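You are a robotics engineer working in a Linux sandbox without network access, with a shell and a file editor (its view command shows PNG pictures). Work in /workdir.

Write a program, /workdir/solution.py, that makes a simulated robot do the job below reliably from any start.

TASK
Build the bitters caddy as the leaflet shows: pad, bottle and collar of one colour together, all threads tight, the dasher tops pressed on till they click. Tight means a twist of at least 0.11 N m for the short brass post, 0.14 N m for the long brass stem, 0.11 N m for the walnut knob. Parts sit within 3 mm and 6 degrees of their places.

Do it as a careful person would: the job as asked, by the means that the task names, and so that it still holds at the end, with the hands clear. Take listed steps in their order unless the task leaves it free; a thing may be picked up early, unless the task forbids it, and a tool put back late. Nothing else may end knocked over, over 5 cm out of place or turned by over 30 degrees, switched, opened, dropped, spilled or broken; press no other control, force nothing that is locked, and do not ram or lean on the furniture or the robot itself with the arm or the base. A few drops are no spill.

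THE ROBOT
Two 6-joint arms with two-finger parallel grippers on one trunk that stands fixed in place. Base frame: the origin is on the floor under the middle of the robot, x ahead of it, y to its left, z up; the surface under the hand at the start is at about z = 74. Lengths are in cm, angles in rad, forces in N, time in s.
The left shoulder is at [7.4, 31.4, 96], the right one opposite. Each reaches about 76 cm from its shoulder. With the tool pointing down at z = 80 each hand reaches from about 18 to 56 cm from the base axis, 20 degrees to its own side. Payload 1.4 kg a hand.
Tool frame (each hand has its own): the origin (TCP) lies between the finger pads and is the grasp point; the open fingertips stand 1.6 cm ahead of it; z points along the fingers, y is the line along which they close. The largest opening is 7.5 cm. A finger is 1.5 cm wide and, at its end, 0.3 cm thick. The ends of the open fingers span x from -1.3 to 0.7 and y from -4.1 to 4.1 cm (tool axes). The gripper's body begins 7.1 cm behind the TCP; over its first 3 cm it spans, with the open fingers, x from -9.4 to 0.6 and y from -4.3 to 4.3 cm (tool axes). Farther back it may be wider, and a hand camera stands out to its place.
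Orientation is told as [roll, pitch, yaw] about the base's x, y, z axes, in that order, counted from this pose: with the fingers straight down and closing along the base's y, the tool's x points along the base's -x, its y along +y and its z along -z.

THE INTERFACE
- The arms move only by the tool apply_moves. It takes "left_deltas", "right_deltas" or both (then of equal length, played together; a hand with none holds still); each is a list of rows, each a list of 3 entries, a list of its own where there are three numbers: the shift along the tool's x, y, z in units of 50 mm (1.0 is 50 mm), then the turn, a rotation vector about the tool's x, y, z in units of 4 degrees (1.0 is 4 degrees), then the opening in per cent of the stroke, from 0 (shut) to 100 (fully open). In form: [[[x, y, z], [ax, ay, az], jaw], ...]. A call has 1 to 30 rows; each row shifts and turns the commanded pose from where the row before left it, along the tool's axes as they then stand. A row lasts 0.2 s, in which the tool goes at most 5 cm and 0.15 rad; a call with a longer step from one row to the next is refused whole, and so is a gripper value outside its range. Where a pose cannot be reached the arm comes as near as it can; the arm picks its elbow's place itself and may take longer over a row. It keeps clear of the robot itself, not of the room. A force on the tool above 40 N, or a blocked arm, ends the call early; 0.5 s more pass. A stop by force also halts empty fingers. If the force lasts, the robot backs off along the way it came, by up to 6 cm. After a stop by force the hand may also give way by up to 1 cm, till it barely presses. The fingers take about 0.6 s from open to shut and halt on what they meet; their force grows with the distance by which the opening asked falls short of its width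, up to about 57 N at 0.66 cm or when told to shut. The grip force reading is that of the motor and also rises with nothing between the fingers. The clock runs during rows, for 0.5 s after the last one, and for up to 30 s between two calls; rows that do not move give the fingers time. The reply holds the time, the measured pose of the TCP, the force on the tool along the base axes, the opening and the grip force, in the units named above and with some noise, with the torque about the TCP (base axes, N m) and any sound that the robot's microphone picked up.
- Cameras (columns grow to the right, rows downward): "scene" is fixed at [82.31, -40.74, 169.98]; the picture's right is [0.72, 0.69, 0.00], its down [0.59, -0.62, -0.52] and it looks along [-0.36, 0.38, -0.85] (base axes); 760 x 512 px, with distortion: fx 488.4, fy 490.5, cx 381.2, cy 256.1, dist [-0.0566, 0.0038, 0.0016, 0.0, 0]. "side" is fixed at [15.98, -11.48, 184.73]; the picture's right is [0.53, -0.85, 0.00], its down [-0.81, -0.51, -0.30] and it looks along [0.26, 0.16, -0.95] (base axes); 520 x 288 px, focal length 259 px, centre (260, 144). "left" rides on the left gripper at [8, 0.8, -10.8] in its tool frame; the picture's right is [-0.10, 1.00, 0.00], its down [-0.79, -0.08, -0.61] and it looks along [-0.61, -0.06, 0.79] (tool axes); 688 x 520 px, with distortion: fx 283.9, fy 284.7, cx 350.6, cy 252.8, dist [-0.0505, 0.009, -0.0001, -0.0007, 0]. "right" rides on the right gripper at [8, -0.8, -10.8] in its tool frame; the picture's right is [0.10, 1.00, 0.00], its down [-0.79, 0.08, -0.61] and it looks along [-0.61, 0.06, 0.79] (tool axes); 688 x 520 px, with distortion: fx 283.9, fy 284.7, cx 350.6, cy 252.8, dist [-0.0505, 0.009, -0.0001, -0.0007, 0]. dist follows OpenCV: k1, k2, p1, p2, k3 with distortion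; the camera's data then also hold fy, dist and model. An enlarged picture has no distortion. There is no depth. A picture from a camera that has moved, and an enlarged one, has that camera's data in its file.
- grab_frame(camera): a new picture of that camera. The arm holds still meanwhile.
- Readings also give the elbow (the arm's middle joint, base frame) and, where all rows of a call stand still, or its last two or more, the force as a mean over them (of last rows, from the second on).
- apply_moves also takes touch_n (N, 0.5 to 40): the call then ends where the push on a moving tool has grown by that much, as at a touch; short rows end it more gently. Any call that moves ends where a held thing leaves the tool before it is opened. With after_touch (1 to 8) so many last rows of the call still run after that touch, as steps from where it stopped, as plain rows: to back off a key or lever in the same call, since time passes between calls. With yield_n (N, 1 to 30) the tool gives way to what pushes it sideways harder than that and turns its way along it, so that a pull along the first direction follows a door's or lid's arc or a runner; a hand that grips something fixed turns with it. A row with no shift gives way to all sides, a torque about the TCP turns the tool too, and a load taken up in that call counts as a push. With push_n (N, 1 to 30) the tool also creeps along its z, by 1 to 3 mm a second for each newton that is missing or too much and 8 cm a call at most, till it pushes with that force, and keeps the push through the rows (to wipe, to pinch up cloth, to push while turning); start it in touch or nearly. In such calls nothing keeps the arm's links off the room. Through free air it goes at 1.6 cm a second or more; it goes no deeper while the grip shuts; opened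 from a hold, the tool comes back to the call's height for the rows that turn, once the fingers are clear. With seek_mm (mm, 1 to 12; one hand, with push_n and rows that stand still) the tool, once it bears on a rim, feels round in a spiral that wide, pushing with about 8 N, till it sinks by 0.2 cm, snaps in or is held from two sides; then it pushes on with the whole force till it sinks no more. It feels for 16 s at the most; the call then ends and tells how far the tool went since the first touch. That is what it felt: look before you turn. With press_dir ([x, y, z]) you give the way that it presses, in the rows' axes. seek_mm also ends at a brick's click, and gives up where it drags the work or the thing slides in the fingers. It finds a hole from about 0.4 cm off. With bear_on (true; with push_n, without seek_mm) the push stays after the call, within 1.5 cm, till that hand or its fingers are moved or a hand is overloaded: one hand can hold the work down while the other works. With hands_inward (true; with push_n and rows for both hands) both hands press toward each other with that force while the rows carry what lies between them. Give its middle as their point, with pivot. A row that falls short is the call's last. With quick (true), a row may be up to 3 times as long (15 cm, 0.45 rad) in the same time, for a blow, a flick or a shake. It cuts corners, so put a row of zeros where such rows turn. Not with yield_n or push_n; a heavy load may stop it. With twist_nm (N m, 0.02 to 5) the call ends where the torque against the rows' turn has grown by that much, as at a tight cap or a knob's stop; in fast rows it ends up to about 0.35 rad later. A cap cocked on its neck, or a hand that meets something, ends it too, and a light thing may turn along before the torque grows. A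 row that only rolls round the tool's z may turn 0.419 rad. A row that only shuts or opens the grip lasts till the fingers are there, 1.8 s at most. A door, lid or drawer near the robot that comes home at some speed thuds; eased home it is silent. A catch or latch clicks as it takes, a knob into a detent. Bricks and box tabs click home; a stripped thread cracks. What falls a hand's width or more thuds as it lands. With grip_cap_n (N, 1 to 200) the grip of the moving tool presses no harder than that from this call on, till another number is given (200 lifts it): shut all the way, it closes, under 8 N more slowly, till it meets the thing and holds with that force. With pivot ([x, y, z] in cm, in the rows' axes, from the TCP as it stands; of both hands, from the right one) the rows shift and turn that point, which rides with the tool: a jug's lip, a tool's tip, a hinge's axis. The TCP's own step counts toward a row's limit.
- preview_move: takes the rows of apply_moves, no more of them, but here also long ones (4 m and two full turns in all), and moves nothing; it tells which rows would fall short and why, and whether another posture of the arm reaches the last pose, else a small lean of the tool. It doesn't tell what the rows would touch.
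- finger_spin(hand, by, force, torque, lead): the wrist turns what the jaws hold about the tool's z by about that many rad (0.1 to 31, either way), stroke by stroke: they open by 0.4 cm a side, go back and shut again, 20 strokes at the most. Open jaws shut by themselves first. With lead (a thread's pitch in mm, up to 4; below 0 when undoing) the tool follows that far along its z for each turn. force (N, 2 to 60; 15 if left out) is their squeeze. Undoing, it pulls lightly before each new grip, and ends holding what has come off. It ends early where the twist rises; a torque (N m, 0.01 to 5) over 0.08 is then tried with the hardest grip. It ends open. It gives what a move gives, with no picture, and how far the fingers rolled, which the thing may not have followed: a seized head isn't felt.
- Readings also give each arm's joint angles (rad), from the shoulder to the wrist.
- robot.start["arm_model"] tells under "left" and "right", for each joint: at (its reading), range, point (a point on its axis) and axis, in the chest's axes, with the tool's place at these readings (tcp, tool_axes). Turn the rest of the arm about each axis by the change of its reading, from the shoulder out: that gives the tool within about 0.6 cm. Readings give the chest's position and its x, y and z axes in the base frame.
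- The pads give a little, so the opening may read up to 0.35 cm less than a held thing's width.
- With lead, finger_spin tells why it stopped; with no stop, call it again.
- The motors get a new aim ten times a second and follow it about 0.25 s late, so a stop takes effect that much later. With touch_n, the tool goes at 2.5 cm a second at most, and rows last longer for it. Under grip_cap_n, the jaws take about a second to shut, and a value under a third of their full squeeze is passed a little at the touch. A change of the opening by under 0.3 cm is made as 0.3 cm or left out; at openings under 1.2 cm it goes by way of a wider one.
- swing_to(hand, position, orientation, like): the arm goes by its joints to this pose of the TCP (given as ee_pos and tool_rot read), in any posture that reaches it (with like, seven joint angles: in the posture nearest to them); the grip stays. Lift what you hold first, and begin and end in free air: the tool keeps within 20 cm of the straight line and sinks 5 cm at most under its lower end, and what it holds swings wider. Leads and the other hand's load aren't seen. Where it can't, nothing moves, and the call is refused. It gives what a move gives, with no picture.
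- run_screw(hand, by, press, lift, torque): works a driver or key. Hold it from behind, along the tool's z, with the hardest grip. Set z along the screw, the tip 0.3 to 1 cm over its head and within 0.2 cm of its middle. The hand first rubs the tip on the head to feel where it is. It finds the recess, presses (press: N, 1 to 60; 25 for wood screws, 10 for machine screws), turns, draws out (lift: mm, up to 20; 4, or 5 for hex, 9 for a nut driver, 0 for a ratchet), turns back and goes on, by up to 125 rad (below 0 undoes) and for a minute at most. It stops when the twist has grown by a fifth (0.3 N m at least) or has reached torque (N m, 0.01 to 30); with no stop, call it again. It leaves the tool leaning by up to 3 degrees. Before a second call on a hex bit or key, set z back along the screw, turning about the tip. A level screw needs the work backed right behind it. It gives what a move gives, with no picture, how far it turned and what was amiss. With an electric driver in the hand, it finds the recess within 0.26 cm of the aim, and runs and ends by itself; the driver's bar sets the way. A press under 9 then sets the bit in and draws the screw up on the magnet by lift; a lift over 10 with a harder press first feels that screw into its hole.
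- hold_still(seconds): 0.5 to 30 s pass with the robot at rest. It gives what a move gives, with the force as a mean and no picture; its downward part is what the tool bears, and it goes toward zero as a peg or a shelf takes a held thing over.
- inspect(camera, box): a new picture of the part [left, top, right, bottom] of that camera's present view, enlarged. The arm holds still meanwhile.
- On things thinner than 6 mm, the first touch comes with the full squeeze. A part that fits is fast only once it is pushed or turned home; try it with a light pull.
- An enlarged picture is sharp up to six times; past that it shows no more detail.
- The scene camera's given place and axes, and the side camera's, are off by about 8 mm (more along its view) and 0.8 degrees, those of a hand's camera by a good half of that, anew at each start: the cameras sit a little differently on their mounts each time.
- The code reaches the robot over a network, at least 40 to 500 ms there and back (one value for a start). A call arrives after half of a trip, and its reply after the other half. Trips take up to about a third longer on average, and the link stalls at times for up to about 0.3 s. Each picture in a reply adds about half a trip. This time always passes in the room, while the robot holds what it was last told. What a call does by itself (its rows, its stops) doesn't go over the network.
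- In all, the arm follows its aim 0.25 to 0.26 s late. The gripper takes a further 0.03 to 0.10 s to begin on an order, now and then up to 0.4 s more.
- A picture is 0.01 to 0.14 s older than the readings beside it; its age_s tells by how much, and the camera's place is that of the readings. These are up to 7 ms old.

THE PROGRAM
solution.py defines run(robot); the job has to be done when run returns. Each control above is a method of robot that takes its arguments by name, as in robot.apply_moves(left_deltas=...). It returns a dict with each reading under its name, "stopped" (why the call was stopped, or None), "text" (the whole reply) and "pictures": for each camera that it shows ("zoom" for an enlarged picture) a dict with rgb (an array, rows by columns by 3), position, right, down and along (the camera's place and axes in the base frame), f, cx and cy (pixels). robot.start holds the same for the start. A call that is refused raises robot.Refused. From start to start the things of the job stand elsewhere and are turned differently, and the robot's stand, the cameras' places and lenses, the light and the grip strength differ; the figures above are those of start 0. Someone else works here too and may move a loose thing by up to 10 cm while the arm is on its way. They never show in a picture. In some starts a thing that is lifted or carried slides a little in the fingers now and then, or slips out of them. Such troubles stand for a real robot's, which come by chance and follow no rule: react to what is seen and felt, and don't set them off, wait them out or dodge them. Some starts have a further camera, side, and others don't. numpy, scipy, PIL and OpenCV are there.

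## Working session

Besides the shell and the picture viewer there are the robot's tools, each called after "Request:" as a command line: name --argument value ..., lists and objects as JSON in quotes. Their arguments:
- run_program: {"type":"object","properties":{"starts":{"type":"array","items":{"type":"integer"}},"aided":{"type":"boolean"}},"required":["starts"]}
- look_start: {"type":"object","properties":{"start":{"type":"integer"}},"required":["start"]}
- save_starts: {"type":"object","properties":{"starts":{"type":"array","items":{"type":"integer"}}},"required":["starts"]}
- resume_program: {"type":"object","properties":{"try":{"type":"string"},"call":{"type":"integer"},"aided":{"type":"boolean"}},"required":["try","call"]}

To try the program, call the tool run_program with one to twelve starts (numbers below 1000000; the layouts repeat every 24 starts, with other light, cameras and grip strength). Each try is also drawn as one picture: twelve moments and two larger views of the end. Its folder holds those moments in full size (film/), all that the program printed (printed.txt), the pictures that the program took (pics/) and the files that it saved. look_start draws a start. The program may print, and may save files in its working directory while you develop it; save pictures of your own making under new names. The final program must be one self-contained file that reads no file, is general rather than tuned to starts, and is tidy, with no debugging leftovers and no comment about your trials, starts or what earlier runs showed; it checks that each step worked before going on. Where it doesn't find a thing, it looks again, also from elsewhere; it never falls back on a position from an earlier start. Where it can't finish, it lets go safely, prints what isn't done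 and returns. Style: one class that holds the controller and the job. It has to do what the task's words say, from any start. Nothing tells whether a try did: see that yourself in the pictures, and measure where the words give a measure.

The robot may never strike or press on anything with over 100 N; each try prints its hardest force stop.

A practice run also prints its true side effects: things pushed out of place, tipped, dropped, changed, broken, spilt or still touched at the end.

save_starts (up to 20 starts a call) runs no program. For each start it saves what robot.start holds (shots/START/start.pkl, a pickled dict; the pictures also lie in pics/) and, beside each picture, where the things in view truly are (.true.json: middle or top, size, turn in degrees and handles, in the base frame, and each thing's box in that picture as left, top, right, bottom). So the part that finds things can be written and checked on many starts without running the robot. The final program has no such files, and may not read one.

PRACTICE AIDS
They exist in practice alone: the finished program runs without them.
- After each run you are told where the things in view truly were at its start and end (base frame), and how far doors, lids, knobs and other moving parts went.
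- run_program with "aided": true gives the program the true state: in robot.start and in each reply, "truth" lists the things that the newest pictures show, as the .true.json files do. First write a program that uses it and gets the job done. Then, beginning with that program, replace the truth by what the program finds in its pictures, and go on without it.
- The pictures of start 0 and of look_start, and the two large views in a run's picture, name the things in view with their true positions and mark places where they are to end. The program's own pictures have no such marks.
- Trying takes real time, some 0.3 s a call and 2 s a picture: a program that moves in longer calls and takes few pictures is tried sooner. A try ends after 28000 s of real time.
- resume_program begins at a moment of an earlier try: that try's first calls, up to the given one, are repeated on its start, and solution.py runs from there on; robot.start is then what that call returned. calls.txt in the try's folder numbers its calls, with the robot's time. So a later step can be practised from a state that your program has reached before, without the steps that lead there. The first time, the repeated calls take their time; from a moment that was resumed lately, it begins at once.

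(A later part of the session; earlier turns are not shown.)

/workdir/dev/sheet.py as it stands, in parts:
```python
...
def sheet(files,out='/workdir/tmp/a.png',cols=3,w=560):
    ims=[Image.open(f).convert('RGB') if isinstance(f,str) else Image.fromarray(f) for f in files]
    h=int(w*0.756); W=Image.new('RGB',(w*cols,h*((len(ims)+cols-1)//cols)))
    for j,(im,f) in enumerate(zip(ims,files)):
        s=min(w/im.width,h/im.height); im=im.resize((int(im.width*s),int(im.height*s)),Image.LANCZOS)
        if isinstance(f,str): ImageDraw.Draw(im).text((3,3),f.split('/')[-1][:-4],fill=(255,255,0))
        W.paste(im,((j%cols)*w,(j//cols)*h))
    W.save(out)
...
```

Request:
run_program --starts '[220,221,222,223,224,225,226,227,228,229,230,231]'

```text
start 220: the program ran to its end; ended at 2227 s after 994 calls; force stops 0; side effects: none; picture: runs/049_start220/film.png
truly, at the start (base frame, cm): marble caddy base middle [51.1, 9.6, 75.4], turned -35.0 degrees; walnut gallery plate middle [59.2, -22.7, 75.4], turned -87.0 degrees; orange bitters bottle middle [61.3, 43.3, 79.9], turned -90.0 degrees; orange neck collar middle [52.8, 49.5, 75.0], turned -90.0 degrees; red bitters bottle middle [61.3, 55.7, 79.9], turned -90.0 degrees; red neck collar middle [52.8, 37.1, 75.0], turned -90.0 degrees; green bitters bottle middle [61.3, 37.1, 79.9], turned -90.0 degrees; green neck collar middle [52.8, 55.7, 75.0], turned -90.0 degrees; blue bitters bottle middle [61.3, 49.5, 79.9], turned -90.0 degrees; blue neck collar middle [54.3, 42.0, 75.0], turned 1.0 degrees; short brass post middle [58.4, -34.7, 77.6], turned -87.0 degrees; long brass stem middle [63.9, -34.4, 78.4], turned -87.0 degrees; walnut knob middle [48.0, -35.9, 75.8], turned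 -87.0 degrees; steel dasher top middle [45.3, 49.5, 76.0], turned -90.0 degrees; steel dasher top middle [45.3, 40.2, 76.0], turned -90.0 degrees; steel dasher top middle [34.4, -26.9, 75.5], turned 122.0 degrees
truly, at the end (base frame, cm): marble caddy base middle [32.8, 0.6, 75.4], turned -43.0 degrees; walnut gallery plate middle [32.9, 0.5, 80.5], turned -44.0 degrees; orange bitters bottle middle [27.1, 0.5, 80.6], turned -151.0 degrees; orange neck collar middle [27.1, 0.6, 83.9], turned -147.0 degrees; red bitters bottle middle [33.0, -5.1, 80.6], turned -159.0 degrees; red neck collar middle [33.0, -5.1, 84.0], turned -42.0 degrees; green bitters bottle middle [38.7, 0.8, 80.6], turned -128.0 degrees; green neck collar middle [38.7, 0.9, 84.0], turned -148.0 degrees; blue bitters bottle middle [32.7, 6.4, 80.6], turned -151.0 degrees; blue neck collar middle [32.6, 6.4, 83.9], turned -74.0 degrees; short brass post middle [32.8, 0.6, 79.1], turned -6.0 degrees; long brass stem middle [32.8, 0.6, 85.3], turned -44.0 degrees; walnut knob middle [32.8, 0.6, 89.7], turned 1.0 degrees; steel dasher top middle [33.0, -5.1, 86.3], turned -99.0 degrees; steel dasher top middle [38.7, 0.8, 86.3], turned -73.0 degrees; steel dasher top middle [32.7, 6.4, 86.3], turned 122.0 degrees
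The caddy is built.

start 221: the program ran to its end; ended at 2431 s after 1026 calls; force stops 0; side effects: none; picture: runs/049_start221/film.png
truly, at the start (base frame, cm): marble caddy base middle [50.8, 3.9, 75.4], turned 24.0 degrees; walnut gallery plate middle [59.7, -27.0, 75.4], turned -82.0 degrees; orange bitters bottle middle [60.9, 37.3, 79.9], turned -180.0 degrees; orange neck collar middle [52.8, 44.5, 75.0], turned -90.0 degrees; red bitters bottle middle [61.3, 50.7, 79.9], turned -90.0 degrees; red neck collar middle [52.8, 32.1, 75.0], turned -90.0 degrees; green bitters bottle middle [61.3, 32.1, 79.9], turned -90.0 degrees; green neck collar middle [52.8, 50.7, 75.0], turned -90.0 degrees; blue bitters bottle middle [61.3, 44.5, 79.9], turned -90.0 degrees; blue neck collar middle [50.3, 38.3, 75.0], turned -27.0 degrees; short brass post middle [59.8, -39.0, 77.6], turned -82.0 degrees; long brass stem middle [65.3, -38.3, 78.4], turned -82.0 degrees; walnut knob middle [49.5, -41.0, 75.8], turned -82.0 degrees; steel dasher top middle [45.3, 44.5, 76.0], turned -90.0 degrees; steel dasher top middle [45.3, 35.2, 76.0], turned -90.0 degrees; steel dasher top middle [42.9, -23.0, 76.0], turned 137.0 degrees
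truly, at the end (base frame, cm): marble caddy base middle [32.8, 0.4, 75.4], turned 48.0 degrees; walnut gallery plate middle [32.8, 0.4, 80.5], turned -43.0 degrees; orange bitters bottle middle [33.1, -5.3, 80.6], turned 122.0 degrees; orange neck collar middle [33.1, -5.3, 84.0], turned -132.0 degrees; red bitters bottle middle [38.5, 0.6, 80.6], turned -151.0 degrees; red neck collar middle [38.5, 0.6, 83.9], turned -89.0 degrees; green bitters bottle middle [32.5, 6.2, 80.6], turned -117.0 degrees; green neck collar middle [32.5, 6.1, 83.9], turned -146.0 degrees; blue bitters bottle middle [27.0, 0.1, 80.6], turned -161.0 degrees; blue neck collar middle [26.9, 0.2, 83.9], turned -128.0 degrees; short brass post middle [32.8, 0.4, 79.1], turned -4.0 degrees; long brass stem middle [32.8, 0.4, 85.3], turned -42.0 degrees; walnut knob middle [32.8, 0.4, 89.7], turned 82.0 degrees; steel dasher top middle [33.1, -5.3, 86.3], turned -90.0 degrees; steel dasher top middle [32.5, 6.2, 86.3], turned -149.0 degrees; steel dasher top middle [27.0, 0.1, 86.3], turned -145.0 degrees
Setback: the dasher doesn't go on
The caddy is built.

start 222: the program ran to its end; ended at 2986 s after 1102 calls; force stops 0; side effects: none; picture: runs/049_start222/film.png
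truly, at the start (base frame, cm): marble caddy base middle [50.7, 13.5, 75.4], turned -80.0 degrees; walnut gallery plate middle [58.3, -26.1, 75.4], turned -90.0 degrees; orange bitters bottle middle [61.3, 38.3, 79.9], turned -90.0 degrees; orange neck collar middle [51.1, 44.2, 75.0], turned -91.0 degrees; red bitters bottle middle [61.3, 50.7, 79.9], turned -90.0 degrees; red neck collar middle [48.0, 31.4, 75.0], turned 52.0 degrees; green bitters bottle middle [61.3, 32.1, 79.9], turned -90.0 degrees; green neck collar middle [52.8, 50.7, 75.0], turned -90.0 degrees; blue bitters bottle middle [57.9, 45.0, 79.9], turned -79.0 degrees; blue neck collar middle [46.3, 39.6, 75.0], turned 174.0 degrees; short brass post middle [53.9, -38.0, 75.4], turned 62.0 degrees; long brass stem middle [62.3, -38.1, 78.4], turned -90.0 degrees; walnut knob middle [46.3, -38.6, 75.8], turned -90.0 degrees; steel dasher top middle [45.3, 44.5, 76.0], turned -90.0 degrees; steel dasher top middle [46.9, 49.1, 76.0], turned 155.0 degrees; steel dasher top middle [35.5, -21.6, 75.5], turned 117.0 degrees
truly, at the end (base frame, cm): marble caddy base middle [32.6, 0.2, 75.4], turned -45.0 degrees; walnut gallery plate middle [32.6, 0.1, 80.5], turned -46.0 degrees; orange bitters bottle middle [26.8, 0.2, 80.6], turned -152.0 degrees; orange neck collar middle [26.7, 0.1, 83.9], turned -134.0 degrees; red bitters bottle middle [32.6, -5.6, 80.6], turned -167.0 degrees; red neck collar middle [32.6, -5.5, 83.9], turned -64.0 degrees; green bitters bottle middle [38.3, 0.3, 80.6], turned -135.0 degrees; green neck collar middle [38.3, 0.2, 84.0], turned -149.0 degrees; blue bitters bottle middle [32.5, 5.9, 80.6], turned -142.0 degrees; blue neck collar middle [32.5, 5.8, 83.9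], turned 130.0 degrees; short brass post middle [32.6, 0.2, 79.1], turned 20.0 degrees; long brass stem middle [32.6, 0.2, 85.3], turned -50.0 degrees; walnut knob middle [32.6, 0.2, 89.7], turned 19.0 degrees; steel dasher top middle [38.4, 0.2, 86.3], turned 117.0 degrees; steel dasher top middle [32.6, -5.6, 86.3], turned 34.0 degrees; steel dasher top middle [32.5, 5.9, 86.3], turned -81.0 degrees
Setback: the brass post hasn't caught its thread
Setback: the brass post hasn't caught its thread
The caddy is built.

start 223: the program ran to its end; ended at 3197 s after 1470 calls; force stops 0; side effects: bc bottle blue on the floor; picture: runs/049_start223/film.png
truly, at the start (base frame, cm): marble caddy base middle [42.6, 7.0, 75.4], turned 53.0 degrees; walnut gallery plate middle [58.3, -26.1, 75.4], turned -90.0 degrees; orange bitters bottle middle [61.3, 38.3, 79.9], turned -90.0 degrees; orange neck collar middle [52.8, 44.5, 75.0], turned -90.0 degrees; red bitters bottle middle [61.3, 50.7, 79.9], turned -90.0 degrees; red neck collar middle [48.7, 30.6, 75.0], turned 44.0 degrees; green bitters bottle middle [61.3, 32.1, 79.9], turned -90.0 degrees; green neck collar middle [49.9, 50.2, 75.0], turned -165.0 degrees; blue bitters bottle middle [59.4, 44.8, 79.9], turned 22.0 degrees; blue neck collar middle [55.9, 35.0, 75.0], turned 106.0 degrees; short brass post middle [52.5, -37.9, 75.4], turned -179.0 degrees; long brass stem middle [62.3, -38.1, 78.4], turned -90.0 degrees; walnut knob middle [46.3, -38.6, 75.8], turned -90.0 degrees; steel dasher top middle [43.0, 49.2, 76.0], turned 67.0 degrees; steel dasher top middle [45.3, 35.2, 76.0], turned -90.0 degrees; steel dasher top middle [45.8, -21.6, 76.0], turned -90.0 degrees
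truly, at the end (base frame, cm): marble caddy base middle [32.5, 0.5, 75.4], turned 47.0 degrees; walnut gallery plate middle [32.5, 0.5, 80.5], turned -43.0 degrees; orange bitters bottle middle [32.7, -5.2, 80.6], turned -145.0 degrees; orange neck collar middle [52.8, 44.5, 75.0], turned -90.0 degrees; red bitters bottle middle [38.3, 0.8, 80.6], turned -147.0 degrees; red neck collar middle [48.7, 30.6, 75.0], turned 44.0 degrees; green bitters bottle middle [32.3, 6.4, 80.6], turned -133.0 degrees; green neck collar middle [49.9, 50.2, 75.0], turned -165.0 degrees; blue bitters bottle middle [15.3, -47.1, 2.0], turned 146.0 degrees; blue neck collar middle [26.5, 0.6, 75.7], turned 24.0 degrees; short brass post middle [32.5, 0.5, 79.1], turned 67.0 degrees; long brass stem middle [32.5, 0.5, 85.3], turned -41.0 degrees; walnut knob middle [46.2, -38.6, 75.8], turned -90.0 degrees; steel dasher top middle [43.0, 49.2, 76.0], turned 67.0 degrees; steel dasher top middle [45.3, 35.2, 76.0], turned -90.0 degrees; steel dasher top middle [45.7, -21.6, 76.0], turned -90.0 degrees
Setback: stopped in row 7 (right hand): the held thing left the tool; the commanded pose is now the measured one
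Setback: stopped in row 7 (left hand): the held thing left the tool; the commanded pose is now the measured one
Setback: the blue collar isn't in its place
Setback: the blue collar isn't to be found
Setback: the blue collar isn't to be found
Setback: the blue collar isn't to be found
Setback: the blue collar isn't to be found
Setback: the blue collar isn't to be found
Setback: the blue collar isn't to be found
Setback: the blue collar isn't to be found
Setback: the blue collar isn't to be found
Setback: the blue collar isn't to be found
Giving up: too many setbacks
Not done: blue collar, green collar, red collar, orange collar, dasher, dasher, dasher, dasher, knob

start 224: the program ran to its end; ended at 2693 s after 1058 calls; force stops 0; side effects: none; picture: runs/049_start224/film.png
truly, at the start (base frame, cm): marble caddy base middle [47.4, 2.4, 75.4], turned -42.0 degrees; walnut gallery plate middle [58.3, -26.1, 75.4], turned -90.0 degrees; orange bitters bottle middle [60.4, 36.5, 79.9], turned -99.0 degrees; orange neck collar middle [52.9, 43.9, 75.0], turned -99.0 degrees; red bitters bottle middle [62.3, 48.7, 79.9], turned -99.0 degrees; red neck collar middle [54.6, 31.7, 75.0], turned -106.0 degrees; green bitters bottle middle [59.5, 30.3, 79.9], turned -99.0 degrees; green neck collar middle [53.9, 50.0, 75.0], turned -99.0 degrees; blue bitters bottle middle [46.7, 46.5, 79.9], turned -124.0 degrees; blue neck collar middle [58.1, 42.3, 75.0], turned 170.0 degrees; short brass post middle [52.8, -39.5, 75.4], turned 140.0 degrees; long brass stem middle [62.3, -38.1, 78.4], turned -90.0 degrees; walnut knob middle [46.3, -38.6, 75.8], turned -90.0 degrees; steel dasher top middle [26.1, 45.4, 75.5], turned 53.0 degrees; steel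 dasher top middle [44.7, 39.1, 76.0], turned -164.0 degrees; steel dasher top middle [34.3, -30.0, 75.5], turned 97.0 degrees
truly, at the end (base frame, cm): marble caddy base middle [33.4, -0.2, 75.4], turned -44.0 degrees; walnut gallery plate middle [33.3, -0.3, 80.5], turned -46.0 degrees; orange bitters bottle middle [27.6, -0.3, 80.6], turned -144.0 degrees; orange neck collar middle [27.6, -0.3, 83.9], turned 177.0 degrees; red bitters bottle middle [33.4, -6.0, 80.6], turned -157.0 degrees; red neck collar middle [33.4, -6.0, 84.0], turned -121.0 degrees; green bitters bottle middle [39.2, -0.2, 80.6], turned -140.0 degrees; green neck collar middle [39.1, -0.1, 83.9], turned -137.0 degrees; blue bitters bottle middle [33.3, 5.5, 80.6], turned 146.0 degrees; blue neck collar middle [33.3, 5.5, 83.9], turned 117.0 degrees; short brass post middle [33.4, -0.2, 79.1], turned 62.0 degrees; long brass stem middle [33.4, -0.2, 85.3], turned -42.0 degrees; walnut knob middle [33.4, -0.2, 89.7], turned 62.0 degrees; steel dasher top middle [27.6, -0.3, 86.3], turned -68.0 degrees; steel dasher top middle [33.4, -6.0, 86.3], turned -165.0 degrees; steel dasher top middle [33.3, 5.5, 86.3], turned -96.0 degrees
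Setback: the orange collar isn't as it was seen
The caddy is built.

start 225: the program ran to its end; ended at 2395 s after 1065 calls; force stops 0; side effects: none; picture: runs/049_start225/film.png
truly, at the start (base frame, cm): marble caddy base middle [42.9, 3.6, 75.4], turned 70.0 degrees; walnut gallery plate middle [49.3, -31.7, 75.4], turned -8.0 degrees; orange bitters bottle middle [61.3, 33.3, 79.9], turned -90.0 degrees; orange neck collar middle [52.8, 39.5, 75.0], turned -90.0 degrees; red bitters bottle middle [61.3, 45.7, 79.9], turned -90.0 degrees; red neck collar middle [55.1, 27.1, 75.0], turned 179.0 degrees; green bitters bottle middle [61.3, 27.1, 79.9], turned -90.0 degrees; green neck collar middle [54.7, 44.9, 75.0], turned 96.0 degrees; blue bitters bottle middle [61.3, 39.5, 79.9], turned -90.0 degrees; blue neck collar middle [52.8, 33.3, 75.0], turned -90.0 degrees; short brass post middle [51.5, -43.2, 75.4], turned 136.0 degrees; long brass stem middle [62.3, -43.1, 78.4], turned -90.0 degrees; walnut knob middle [46.3, -43.6, 75.8], turned -90.0 degrees; steel dasher top middle [44.2, 42.7, 76.0], turned 49.0 degrees; steel dasher top middle [45.3, 30.2, 76.0], turned -90.0 degrees; steel dasher top middle [35.1, -31.0, 75.5], turned 110.0 degrees
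truly, at the end (base frame, cm): marble caddy base middle [31.9, -0.3, 75.4], turned 47.0 degrees; walnut gallery plate middle [31.9, -0.4, 80.5], turned 46.0 degrees; orange bitters bottle middle [32.0, -6.0, 80.6], turned -133.0 degrees; orange neck collar middle [32.0, -6.0, 83.9], turned -151.0 degrees; red bitters bottle middle [37.6, -0.2, 80.6], turned -150.0 degrees; red neck collar middle [37.5, -0.1, 84.0], turned 147.0 degrees; green bitters bottle middle [31.6, 5.5, 80.6], turned -118.0 degrees; green neck collar middle [31.6, 5.5, 83.9], turned 176.0 degrees; blue bitters bottle middle [26.1, -0.5, 80.6], turned -162.0 degrees; blue neck collar middle [26.0, -0.5, 83.9], turned 169.0 degrees; short brass post middle [31.9, -0.3, 79.1], turned 38.0 degrees; long brass stem middle [31.9, -0.3, 85.3], turned -56.0 degrees; walnut knob middle [31.9, -0.3, 89.7], turned 50.0 degrees; steel dasher top middle [32.0, -6.0, 86.3], turned -67.0 degrees; steel dasher top middle [37.6, -0.2, 86.3], turned 121.0 degrees; steel dasher top middle [31.6, 5.5, 86.3], turned -144.0 degrees
Setback: the fingers missed the brass post
The caddy is built.

start 226: the program ran to its end; ended at 2594 s after 985 calls; force stops 0; side effects: none; picture: runs/049_start226/film.png
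truly, at the start (base frame, cm): marble caddy base middle [45.3, 10.0, 75.4], turned -147.0 degrees; walnut gallery plate middle [58.3, -26.1, 75.4], turned -90.0 degrees; orange bitters bottle middle [61.3, 38.3, 79.9], turned -90.0 degrees; orange neck collar middle [50.6, 44.4, 75.0], turned 18.0 degrees; red bitters bottle middle [61.3, 50.7, 79.9], turned -90.0 degrees; red neck collar middle [52.8, 32.1, 75.0], turned -90.0 degrees; green bitters bottle middle [61.3, 32.1, 79.9], turned -90.0 degrees; green neck collar middle [52.8, 50.7, 75.0], turned -90.0 degrees; blue bitters bottle middle [61.3, 44.5, 79.9], turned -90.0 degrees; blue neck collar middle [52.8, 38.3, 75.0], turned -90.0 degrees; short brass post middle [56.8, -38.1, 77.6], turned -90.0 degrees; long brass stem middle [62.3, -38.1, 78.4], turned -90.0 degrees; walnut knob middle [46.3, -38.6, 75.8], turned -90.0 degrees; steel dasher top middle [45.3, 44.5, 76.0], turned -90.0 degrees; steel dasher top middle [45.3, 35.2, 76.0], turned -90.0 degrees; steel dasher top middle [44.9, -28.4, 76.0], turned -116.0 degrees
truly, at the end (base frame, cm): marble caddy base middle [31.0, 0.8, 75.4], turned -134.0 degrees; walnut gallery plate middle [31.0, 0.8, 80.5], turned -46.0 degrees; orange bitters bottle middle [30.9, 6.7, 80.6], turned -139.0 degrees; orange neck collar middle [30.8, 6.6, 83.9], turned 57.0 degrees; red bitters bottle middle [25.2, 0.9, 80.6], turned -174.0 degrees; red neck collar middle [25.2, 0.9, 83.9], turned -118.0 degrees; green bitters bottle middle [31.0, -4.9, 80.6], turned -121.0 degrees; green neck collar middle [31.1, -4.9, 83.9], turned -161.0 degrees; blue bitters bottle middle [36.7, 0.9, 80.6], turned -157.0 degrees; blue neck collar middle [36.7, 0.9, 83.9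], turned -159.0 degrees; short brass post middle [31.0, 0.8, 79.1], turned -9.0 degrees; long brass stem middle [31.0, 0.8, 85.3], turned -45.0 degrees; walnut knob middle [31.0, 0.8, 89.7], turned 87.0 degrees; steel dasher top middle [25.2, 0.9, 86.3], turned 179.0 degrees; steel dasher top middle [30.9, 6.7, 86.3], turned -88.0 degrees; steel dasher top middle [31.0, -4.9, 86.3], turned -64.0 degrees
The caddy is built.

start 227: the program ran to its end; ended at 2390 s after 1020 calls; force stops 0; side effects: none; picture: runs/049_start227/film.png
truly, at the start (base frame, cm): marble caddy base middle [43.9, 11.5, 75.4], turned -28.0 degrees; walnut gallery plate middle [58.3, -26.1, 75.4], turned -90.0 degrees; orange bitters bottle middle [61.3, 38.3, 79.9], turned -90.0 degrees; orange neck collar middle [47.9, 41.9, 75.0], turned 14.0 degrees; red bitters bottle middle [61.3, 50.7, 79.9], turned -90.0 degrees; red neck collar middle [50.4, 31.8, 75.0], turned -57.0 degrees; green bitters bottle middle [61.3, 32.1, 79.9], turned -90.0 degrees; green neck collar middle [52.8, 50.7, 75.0], turned -90.0 degrees; blue bitters bottle middle [61.3, 44.5, 79.9], turned -90.0 degrees; blue neck collar middle [52.8, 38.3, 75.0], turned -90.0 degrees; short brass post middle [56.8, -38.1, 77.6], turned -90.0 degrees; long brass stem middle [62.3, -38.1, 78.4], turned -90.0 degrees; walnut knob middle [46.3, -38.6, 75.8], turned -90.0 degrees; steel dasher top middle [43.9, 49.7, 76.0], turned 113.0 degrees; steel dasher top middle [45.3, 35.2, 76.0], turned -90.0 degrees; steel dasher top middle [44.3, -24.2, 76.0], turned 101.0 degrees
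truly, at the end (base frame, cm): marble caddy base middle [32.8, 1.1, 75.4], turned -42.0 degrees; walnut gallery plate middle [32.8, 1.1, 80.5], turned -43.0 degrees; orange bitters bottle middle [27.0, 0.8, 80.6], turned -145.0 degrees; orange neck collar middle [27.0, 0.9, 83.9], turned -43.0 degrees; red bitters bottle middle [33.2, -4.6, 80.6], turned -164.0 degrees; red neck collar middle [33.1, -4.6, 83.9], turned -158.0 degrees; green bitters bottle middle [38.5, 1.5, 80.6], turned -134.0 degrees; green neck collar middle [38.5, 1.5, 83.9], turned -113.0 degrees; blue bitters bottle middle [32.4, 6.8, 80.6], turned -149.0 degrees; blue neck collar middle [32.4, 6.9, 83.9], turned -163.0 degrees; short brass post middle [32.8, 1.1, 79.1], turned -17.0 degrees; long brass stem middle [32.8, 1.1, 85.3], turned -52.0 degrees; walnut knob middle [32.8, 1.1, 89.7], turned 34.0 degrees; steel dasher top middle [33.2, -4.6, 86.3], turned -19.0 degrees; steel dasher top middle [38.5, 1.5, 86.3], turned 119.0 degrees; steel dasher top middle [27.0, 0.8, 86.3], turned -180.0 degrees
Setback: the blue collar isn't as it was seen
The caddy is built.

start 228: the program ran to its end; ended at 2400 s after 1054 calls; force stops 0; side effects: none; picture: runs/049_start228/film.png
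truly, at the start (base frame, cm): marble caddy base middle [46.8, -1.8, 75.4], turned -15.0 degrees; walnut gallery plate middle [58.3, -36.1, 75.4], turned -90.0 degrees; orange bitters bottle middle [57.6, 28.2, 79.9], turned 34.0 degrees; orange neck collar middle [52.6, 34.5, 75.0], turned -89.0 degrees; red bitters bottle middle [61.0, 40.9, 79.9], turned -89.0 degrees; red neck collar middle [52.9, 22.1, 75.0], turned -89.0 degrees; green bitters bottle middle [61.4, 22.3, 79.9], turned -89.0 degrees; green neck collar middle [52.5, 40.7, 75.0], turned -89.0 degrees; blue bitters bottle middle [61.1, 34.7, 79.9], turned -89.0 degrees; blue neck collar middle [47.9, 29.7, 75.0], turned -85.0 degrees; short brass post middle [53.0, -48.6, 75.4], turned -69.0 degrees; long brass stem middle [62.3, -48.1, 78.4], turned -90.0 degrees; walnut knob middle [46.3, -48.6, 75.8], turned -90.0 degrees; steel dasher top middle [45.5, 38.0, 76.0], turned 37.0 degrees; steel dasher top middle [45.3, 25.0, 76.0], turned -89.0 degrees; steel dasher top middle [33.1, -38.0, 75.5], turned 117.0 degrees
truly, at the end (base frame, cm): marble caddy base middle [32.1, 2.5, 75.4], turned -44.0 degrees; walnut gallery plate middle [32.1, 2.4, 80.5], turned -45.0 degrees; orange bitters bottle middle [26.3, 2.5, 80.6], turned 5.0 degrees; orange neck collar middle [26.3, 2.5, 83.9], turned -151.0 degrees; red bitters bottle middle [32.1, -3.2, 80.6], turned -135.0 degrees; red neck collar middle [32.1, -3.2, 83.9], turned -107.0 degrees; green bitters bottle middle [37.9, 2.4, 80.6], turned -117.0 degrees; green neck collar middle [37.9, 2.5, 83.9], turned -122.0 degrees; blue bitters bottle middle [32.0, 8.2, 80.6], turned -122.0 degrees; blue neck collar middle [31.9, 8.3, 83.9],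 turned -127.0 degrees; short brass post middle [32.1, 2.5, 79.1], turned 110.0 degrees; long brass stem middle [32.1, 2.5, 85.3], turned -43.0 degrees; walnut knob middle [32.1, 2.5, 89.7], turned 68.0 degrees; steel dasher top middle [32.1, -3.2, 86.3], turned -146.0 degrees; steel dasher top middle [26.3, 2.5, 86.3], turned -107.0 degrees; steel dasher top middle [32.0, 8.2, 86.3], turned -62.0 degrees
Setback: the green collar isn't as it was seen
The caddy is built.

start 229: the program ran to its end; ended at 2541 s after 1076 calls; force stops 0; side effects: none; picture: runs/049_start229/film.png
truly, at the start (base frame, cm): marble caddy base middle [54.2, 4.3, 75.4], turned -80.0 degrees; walnut gallery plate middle [58.5, -26.4, 75.4], turned -85.0 degrees; orange bitters bottle middle [61.3, 38.3, 79.9], turned -90.0 degrees; orange neck collar middle [52.8, 44.5, 75.0], turned -90.0 degrees; red bitters bottle middle [61.3, 50.7, 79.9], turned -90.0 degrees; red neck collar middle [52.8, 32.1, 75.0], turned -90.0 degrees; green bitters bottle middle [61.3, 32.1, 79.9], turned -90.0 degrees; green neck collar middle [52.8, 50.7, 75.0], turned -90.0 degrees; blue bitters bottle middle [61.3, 44.5, 79.9], turned -90.0 degrees; blue neck collar middle [46.6, 42.4, 75.0], turned 18.0 degrees; short brass post middle [58.0, -38.4, 77.6], turned -85.0 degrees; long brass stem middle [63.5, -38.0, 78.4], turned -85.0 degrees; walnut knob middle [47.6, -39.8, 75.8], turned -85.0 degrees; steel dasher top middle [43.8, 47.8, 76.0], turned 139.0 degrees; steel dasher top middle [45.3, 35.2, 76.0], turned -90.0 degrees; steel dasher top middle [44.0, -26.1, 76.0], turned 132.0 degrees
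truly, at the end (base frame, cm): marble caddy base middle [32.2, 0.1, 75.4], turned -45.0 degrees; walnut gallery plate middle [32.3, 0.2, 80.5], turned -46.0 degrees; orange bitters bottle middle [26.4, 0.2, 80.6], turned -153.0 degrees; orange neck collar middle [26.4, 0.2, 83.9], turned -106.0 degrees; red bitters bottle middle [32.2, -5.6, 80.6], turned -163.0 degrees; red neck collar middle [32.2, -5.6, 83.9], turned -162.0 degrees; green bitters bottle middle [38.0, 0.1, 80.6], turned -124.0 degrees; green neck collar middle [38.0, 0.1, 83.9], turned -149.0 degrees; blue bitters bottle middle [32.2, 5.9, 80.6], turned -147.0 degrees; blue neck collar middle [32.1, 6.0, 83.9], turned -24.0 degrees; short brass post middle [32.2, 0.1, 79.1], turned -7.0 degrees; long brass stem middle [32.2, 0.1, 85.3], turned -50.0 degrees; walnut knob middle [32.2, 0.1, 89.7], turned 74.0 degrees; steel dasher top middle [32.2, -5.6, 86.3], turned -28.0 degrees; steel dasher top middle [26.4, 0.2, 86.3], turned -148.0 degrees; steel dasher top middle [32.2, 5.9, 86.3], turned -60.0 degrees
The caddy is built.

start 230: the program ran to its end; ended at 2449 s after 1037 calls; force stops 0; side effects: none; picture: runs/049_start230/film.png
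truly, at the start (base frame, cm): marble caddy base middle [53.0, 1.3, 75.4], turned 164.0 degrees; walnut gallery plate middle [58.3, -26.1, 75.4], turned -90.0 degrees; orange bitters bottle middle [61.3, 38.3, 79.9], turned -90.0 degrees; orange neck collar middle [52.8, 44.5, 75.0], turned -90.0 degrees; red bitters bottle middle [61.3, 50.7, 79.9], turned -90.0 degrees; red neck collar middle [54.0, 31.0, 75.0], turned 112.0 degrees; green bitters bottle middle [61.3, 32.1, 79.9], turned -90.0 degrees; green neck collar middle [52.8, 50.7, 75.0], turned -90.0 degrees; blue bitters bottle middle [61.3, 44.5, 79.9], turned -90.0 degrees; blue neck collar middle [55.0, 38.7, 75.0], turned 165.0 degrees; short brass post middle [56.8, -38.1, 77.6], turned -90.0 degrees; long brass stem middle [62.3, -38.1, 78.4], turned -90.0 degrees; walnut knob middle [46.3, -38.6, 75.8], turned -90.0 degrees; steel dasher top middle [45.3, 44.5, 76.0], turned -90.0 degrees; steel dasher top middle [45.3, 35.2, 76.0], turned -90.0 degrees; steel dasher top middle [32.8, -27.8, 75.5], turned -82.0 degrees
truly, at the end (base frame, cm): marble caddy base middle [32.7, -0.2, 75.4], turned 139.0 degrees; walnut gallery plate middle [32.7, -0.1, 80.5], turned -43.0 degrees; orange bitters bottle middle [38.3, 0.2, 80.6], turned -131.0 degrees; orange neck collar middle [38.3, 0.3, 83.9], turned -114.0 degrees; red bitters bottle middle [32.3, 5.7, 80.6], turned -157.0 degrees; red neck collar middle [32.2, 5.7, 83.9], turned -179.0 degrees; green bitters bottle middle [26.9, -0.4, 80.6], turned -128.0 degrees; green neck collar middle [26.8, -0.4, 83.9], turned -162.0 degrees; blue bitters bottle middle [33.0, -5.9, 80.6], turned -160.0 degrees; blue neck collar middle [33.0, -5.8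, 83.9], turned 96.0 degrees; short brass post middle [32.7, -0.2, 79.1], turned -14.0 degrees; long brass stem middle [32.7, -0.1, 85.3], turned -50.0 degrees; walnut knob middle [32.7, -0.1, 89.7], turned 14.0 degrees; steel dasher top middle [32.3, 5.7, 86.3], turned -103.0 degrees; steel dasher top middle [26.9, -0.4, 86.3], turned -177.0 degrees; steel dasher top middle [33.0, -5.9, 86.3], turned -16.0 degrees
Setback: the arm can't go that way
The caddy is built.

start 231: the program ran to its end; ended at 2534 s after 1031 calls; force stops 0; side effects: none; picture: runs/049_start231/film.png
truly, at the start (base frame, cm): marble caddy base middle [48.1, 13.3, 75.4], turned 140.0 degrees; walnut gallery plate middle [58.3, -26.1, 75.4], turned -90.0 degrees; orange bitters bottle middle [61.3, 38.3, 79.9], turned -90.0 degrees; orange neck collar middle [52.8, 44.5, 75.0], turned -90.0 degrees; red bitters bottle middle [61.3, 50.7, 79.9], turned -90.0 degrees; red neck collar middle [50.8, 32.7, 75.0], turned -39.0 degrees; green bitters bottle middle [61.3, 32.1, 79.9], turned -90.0 degrees; green neck collar middle [52.8, 50.7, 75.0], turned -90.0 degrees; blue bitters bottle middle [61.3, 44.5, 79.9], turned -90.0 degrees; blue neck collar middle [52.8, 38.3, 75.0], turned -90.0 degrees; short brass post middle [56.8, -38.1, 77.6], turned -90.0 degrees; long brass stem middle [62.3, -38.1, 78.4], turned -90.0 degrees; walnut knob middle [46.3, -38.6, 75.8], turned -90.0 degrees; steel dasher top middle [45.4, 38.6, 76.0], turned 36.0 degrees; steel dasher top middle [26.9, 40.2, 75.5], turned 78.0 degrees; steel dasher top middle [45.8, -21.6, 76.0], turned -90.0 degrees
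truly, at the end (base frame, cm): marble caddy base middle [32.4, 0.8, 75.4], turned 136.0 degrees; walnut gallery plate middle [32.4, 0.7, 80.5], turned -45.0 degrees; orange bitters bottle middle [38.2, 0.9, 80.6], turned -135.0 degrees; orange neck collar middle [38.2, 1.0, 83.9], turned -119.0 degrees; red bitters bottle middle [32.4, 6.7, 80.6], turned -146.0 degrees; red neck collar middle [32.3, 6.7, 83.9], turned -21.0 degrees; green bitters bottle middle [26.6, 0.7, 80.6], turned -135.0 degrees; green neck collar middle [26.6, 0.7, 83.9], turned -165.0 degrees; blue bitters bottle middle [32.5, -5.0, 80.6], turned -166.0 degrees; blue neck collar middle [32.5, -4.9, 83.9], turned -147.0 degrees; short brass post middle [32.4, 0.8, 79.1], turned 3.0 degrees; long brass stem middle [32.4, 0.8, 85.3], turned -55.0 degrees; walnut knob middle [32.4, 0.8, 89.7], turned 57.0 degrees; steel dasher top middle [32.4, 6.7, 86.3], turned -26.0 degrees; steel dasher top middle [38.2, 0.9, 86.3], turned 61.0 degrees; steel dasher top middle [26.6, 0.7, 86.3], turned -57.0 degrees
Setback: stopped in row 7 (right hand): the held thing left the tool; the commanded pose is now the measured one
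The caddy is built.
```

```bash
cd /workdir; cmp solution.py tmp/final_v2.py && echo same; ls runs/049_start223 runs/049_start223/film; ls runs/049_start223/pics | wc -l; grep -n -i "stop\|heard\|thud" runs/049_start223/calls.txt | cut -c1-200 | head -20; sed -n 1,5p runs/049_start223/calls.txt | cut -c1-200
```

```text
same
runs/049_start223:
calls.txt
film
film.png
pics
printed.txt
solution.py

runs/049_start223/film:
00_0s.png
01_58s.png
02_180s.png
03_285s.png
04_447s.png
05_853s.png
06_1052s.png
07_1447s.png
08_1783s.png
09_2203s.png
10_3021s.png
11_3197s.png
846
1 4.1 s apply_moves
2 8.6 s apply_moves
3 9.9 s apply_moves
4 10.1 s inspect
5 11.8 s apply_moves
```

View /workdir/runs/049_start223/film.png

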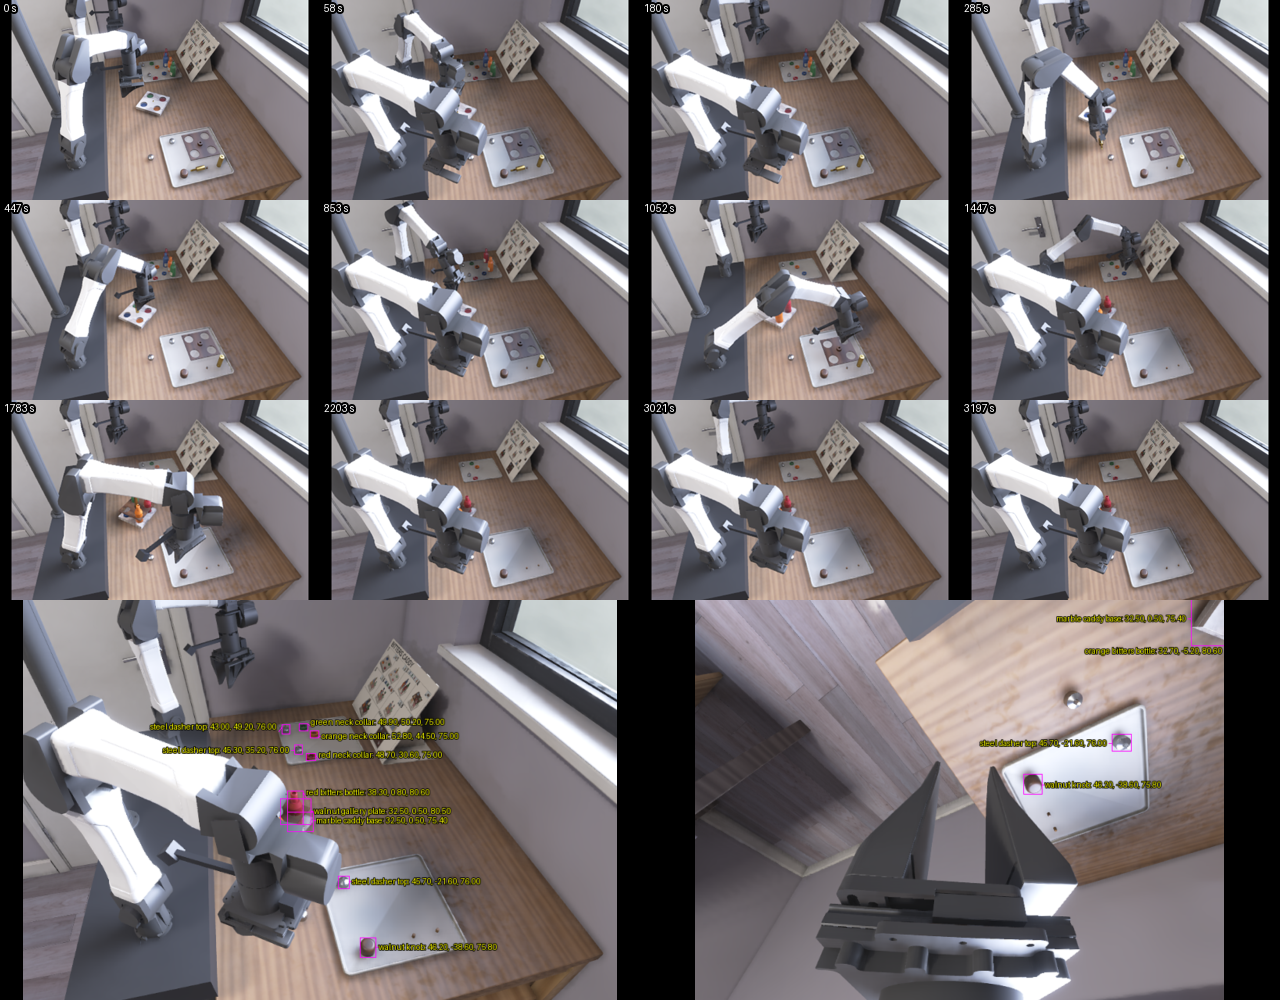

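```bash
cd /workdir; cat dev/sheet.py; ls runs/049_start223/pics | sort -n | sed -n '1,12p;200,215p'; ls runs/049_start223/pics/*zoom.png | wc -l; grep -c inspect runs/049_start223/calls.txt; grep inspect runs/049_start223/calls.txt | awk '{print NR": "$1" "$2}' | awk '$3>400 && $3<1560' | tr '\n' ';'; cat runs/049_start223/pics/$(ls runs/049_start223/pics | grep zoom.json | sort -n | sed -n 60p)
```

```text
import sys,glob
from PIL import Image, ImageDraw
def sheet(files,out='/workdir/tmp/a.png',cols=3,w=560):
    ims=[Image.open(f).convert('RGB') if isinstance(f,str) else Image.fromarray(f) for f in files]
    h=int(w*0.756); W=Image.new('RGB',(w*cols,h*((len(ims)+cols-1)//cols)))
    for j,(im,f) in enumerate(zip(ims,files)):
        s=min(w/im.width,h/im.height); im=im.resize((int(im.width*s),int(im.height*s)),Image.LANCZOS)
        if isinstance(f,str): ImageDraw.Draw(im).text((3,3),f.split('/')[-1][:-4],fill=(255,255,0))
        W.paste(im,((j%cols)*w,(j//cols)*h))
    W.save(out)
if __name__=='__main__':
    run=sorted(glob.glob(f'/workdir/runs/{int(sys.argv[1]):03d}_*'))[0]
    fs=[]
    for a in sys.argv[4:]:
        lo,_,hi=a.partition('-')
        for n in range(int(lo),int(hi or lo)+1): fs+=sorted(glob.glob(f'{run}/pics/{n:03d}_*.png'))
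    sheet(fs,cols=int(sys.argv[2]),w=int(sys.argv[3]))
000_left.json
000_left.png
000_right.json
000_right.png
000_scene.json
000_scene.png
000_side.json
000_side.png
005_zoom.json
005_zoom.png
009_zoom.json
009_zoom.png
719_zoom.png
722_zoom.json
722_zoom.png
724_zoom.json
724_zoom.png
727_zoom.json
727_zoom.png
729_zoom.json
729_zoom.png
731_zoom.json
731_zoom.png
734_zoom.json
734_zoom.png
737_zoom.json
737_zoom.png
739_zoom.json
419
419
51: 189 417.1;52: 192 423.4;53: 211 469.8;54: 300 678.4;55: 307 696.7;56: 312 709.0;57: 322 726.8;58: 326 734.3;59: 329 739.5;60: 341 772.9;61: 344 779.0;62: 354 799.2;63: 359 810.0;64: 362 815.1;65: 372 838.7;66: 375 844.9;67: 388 875.2;68: 393 886.9;69: 397 895.3;70: 407 921.2;71: 410 927.6;72: 422 954.4;73: 427 965.2;74: 430 970.1;75: 440 996.2;76: 444 1003.5;77: 447 1009.6;78: 459 1036.8;79: 465 1052.4;80: 468 1057.8;81: 472 1066.3;82: 481 1087.0;83: 486 1100.5;84: 496 1122.7;85: 501 1134.2;86: 505 1142.7;87: 515 1167.5;88: 518 1175.4;89: 536 1218.8;90: 626 1429.9;91: 632 1444.6;92: 635 1450.3;93: 638 1455.7;94: 647 1476.9;95: 650 1483.4;96: 661 1509.4;97: 664 1512.9;98: 666 1517.0;99: 668 1523.3;100: 670 1527.5;101: 672 1529.3;102: 675 1538.4;103: 678 1547.6;104: 680 1549.6;105: 682 1551.8;{"position": [19.79, 10.2, 94.86], "right": [0.8699, 0.4932, 0.0056], "down": [0.1977, -0.3589, 0.9122], "along": [0.4519, -0.7924, -0.4098], "f": 461.0, "cx": 345.8, "cy": 402.3, "age_s": 0.035}
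```

```bash
cd /workdir/dev; cat > ../tmp/t24.py <<'EOF'
import sys,glob,os; sys.path.insert(0,'/workdir/dev')
from sheet import sheet
run=sys.argv[1]; ps=sorted(glob.glob(run+'/pics/*_zoom.png'),key=lambda f:int(os.path.basename(f).split('_')[0]))
idx=[]
for a in sys.argv[4:]:
    lo,_,hi=a.partition('-'); idx+=range(int(lo),int(hi or lo)+1)
sheet([ps[i-1] for i in idx],cols=int(sys.argv[2]),w=int(sys.argv[3]))
EOF
python3 ../tmp/t24.py /workdir/runs/049_start223 6 310 54-89
```

```text
(no output)
```

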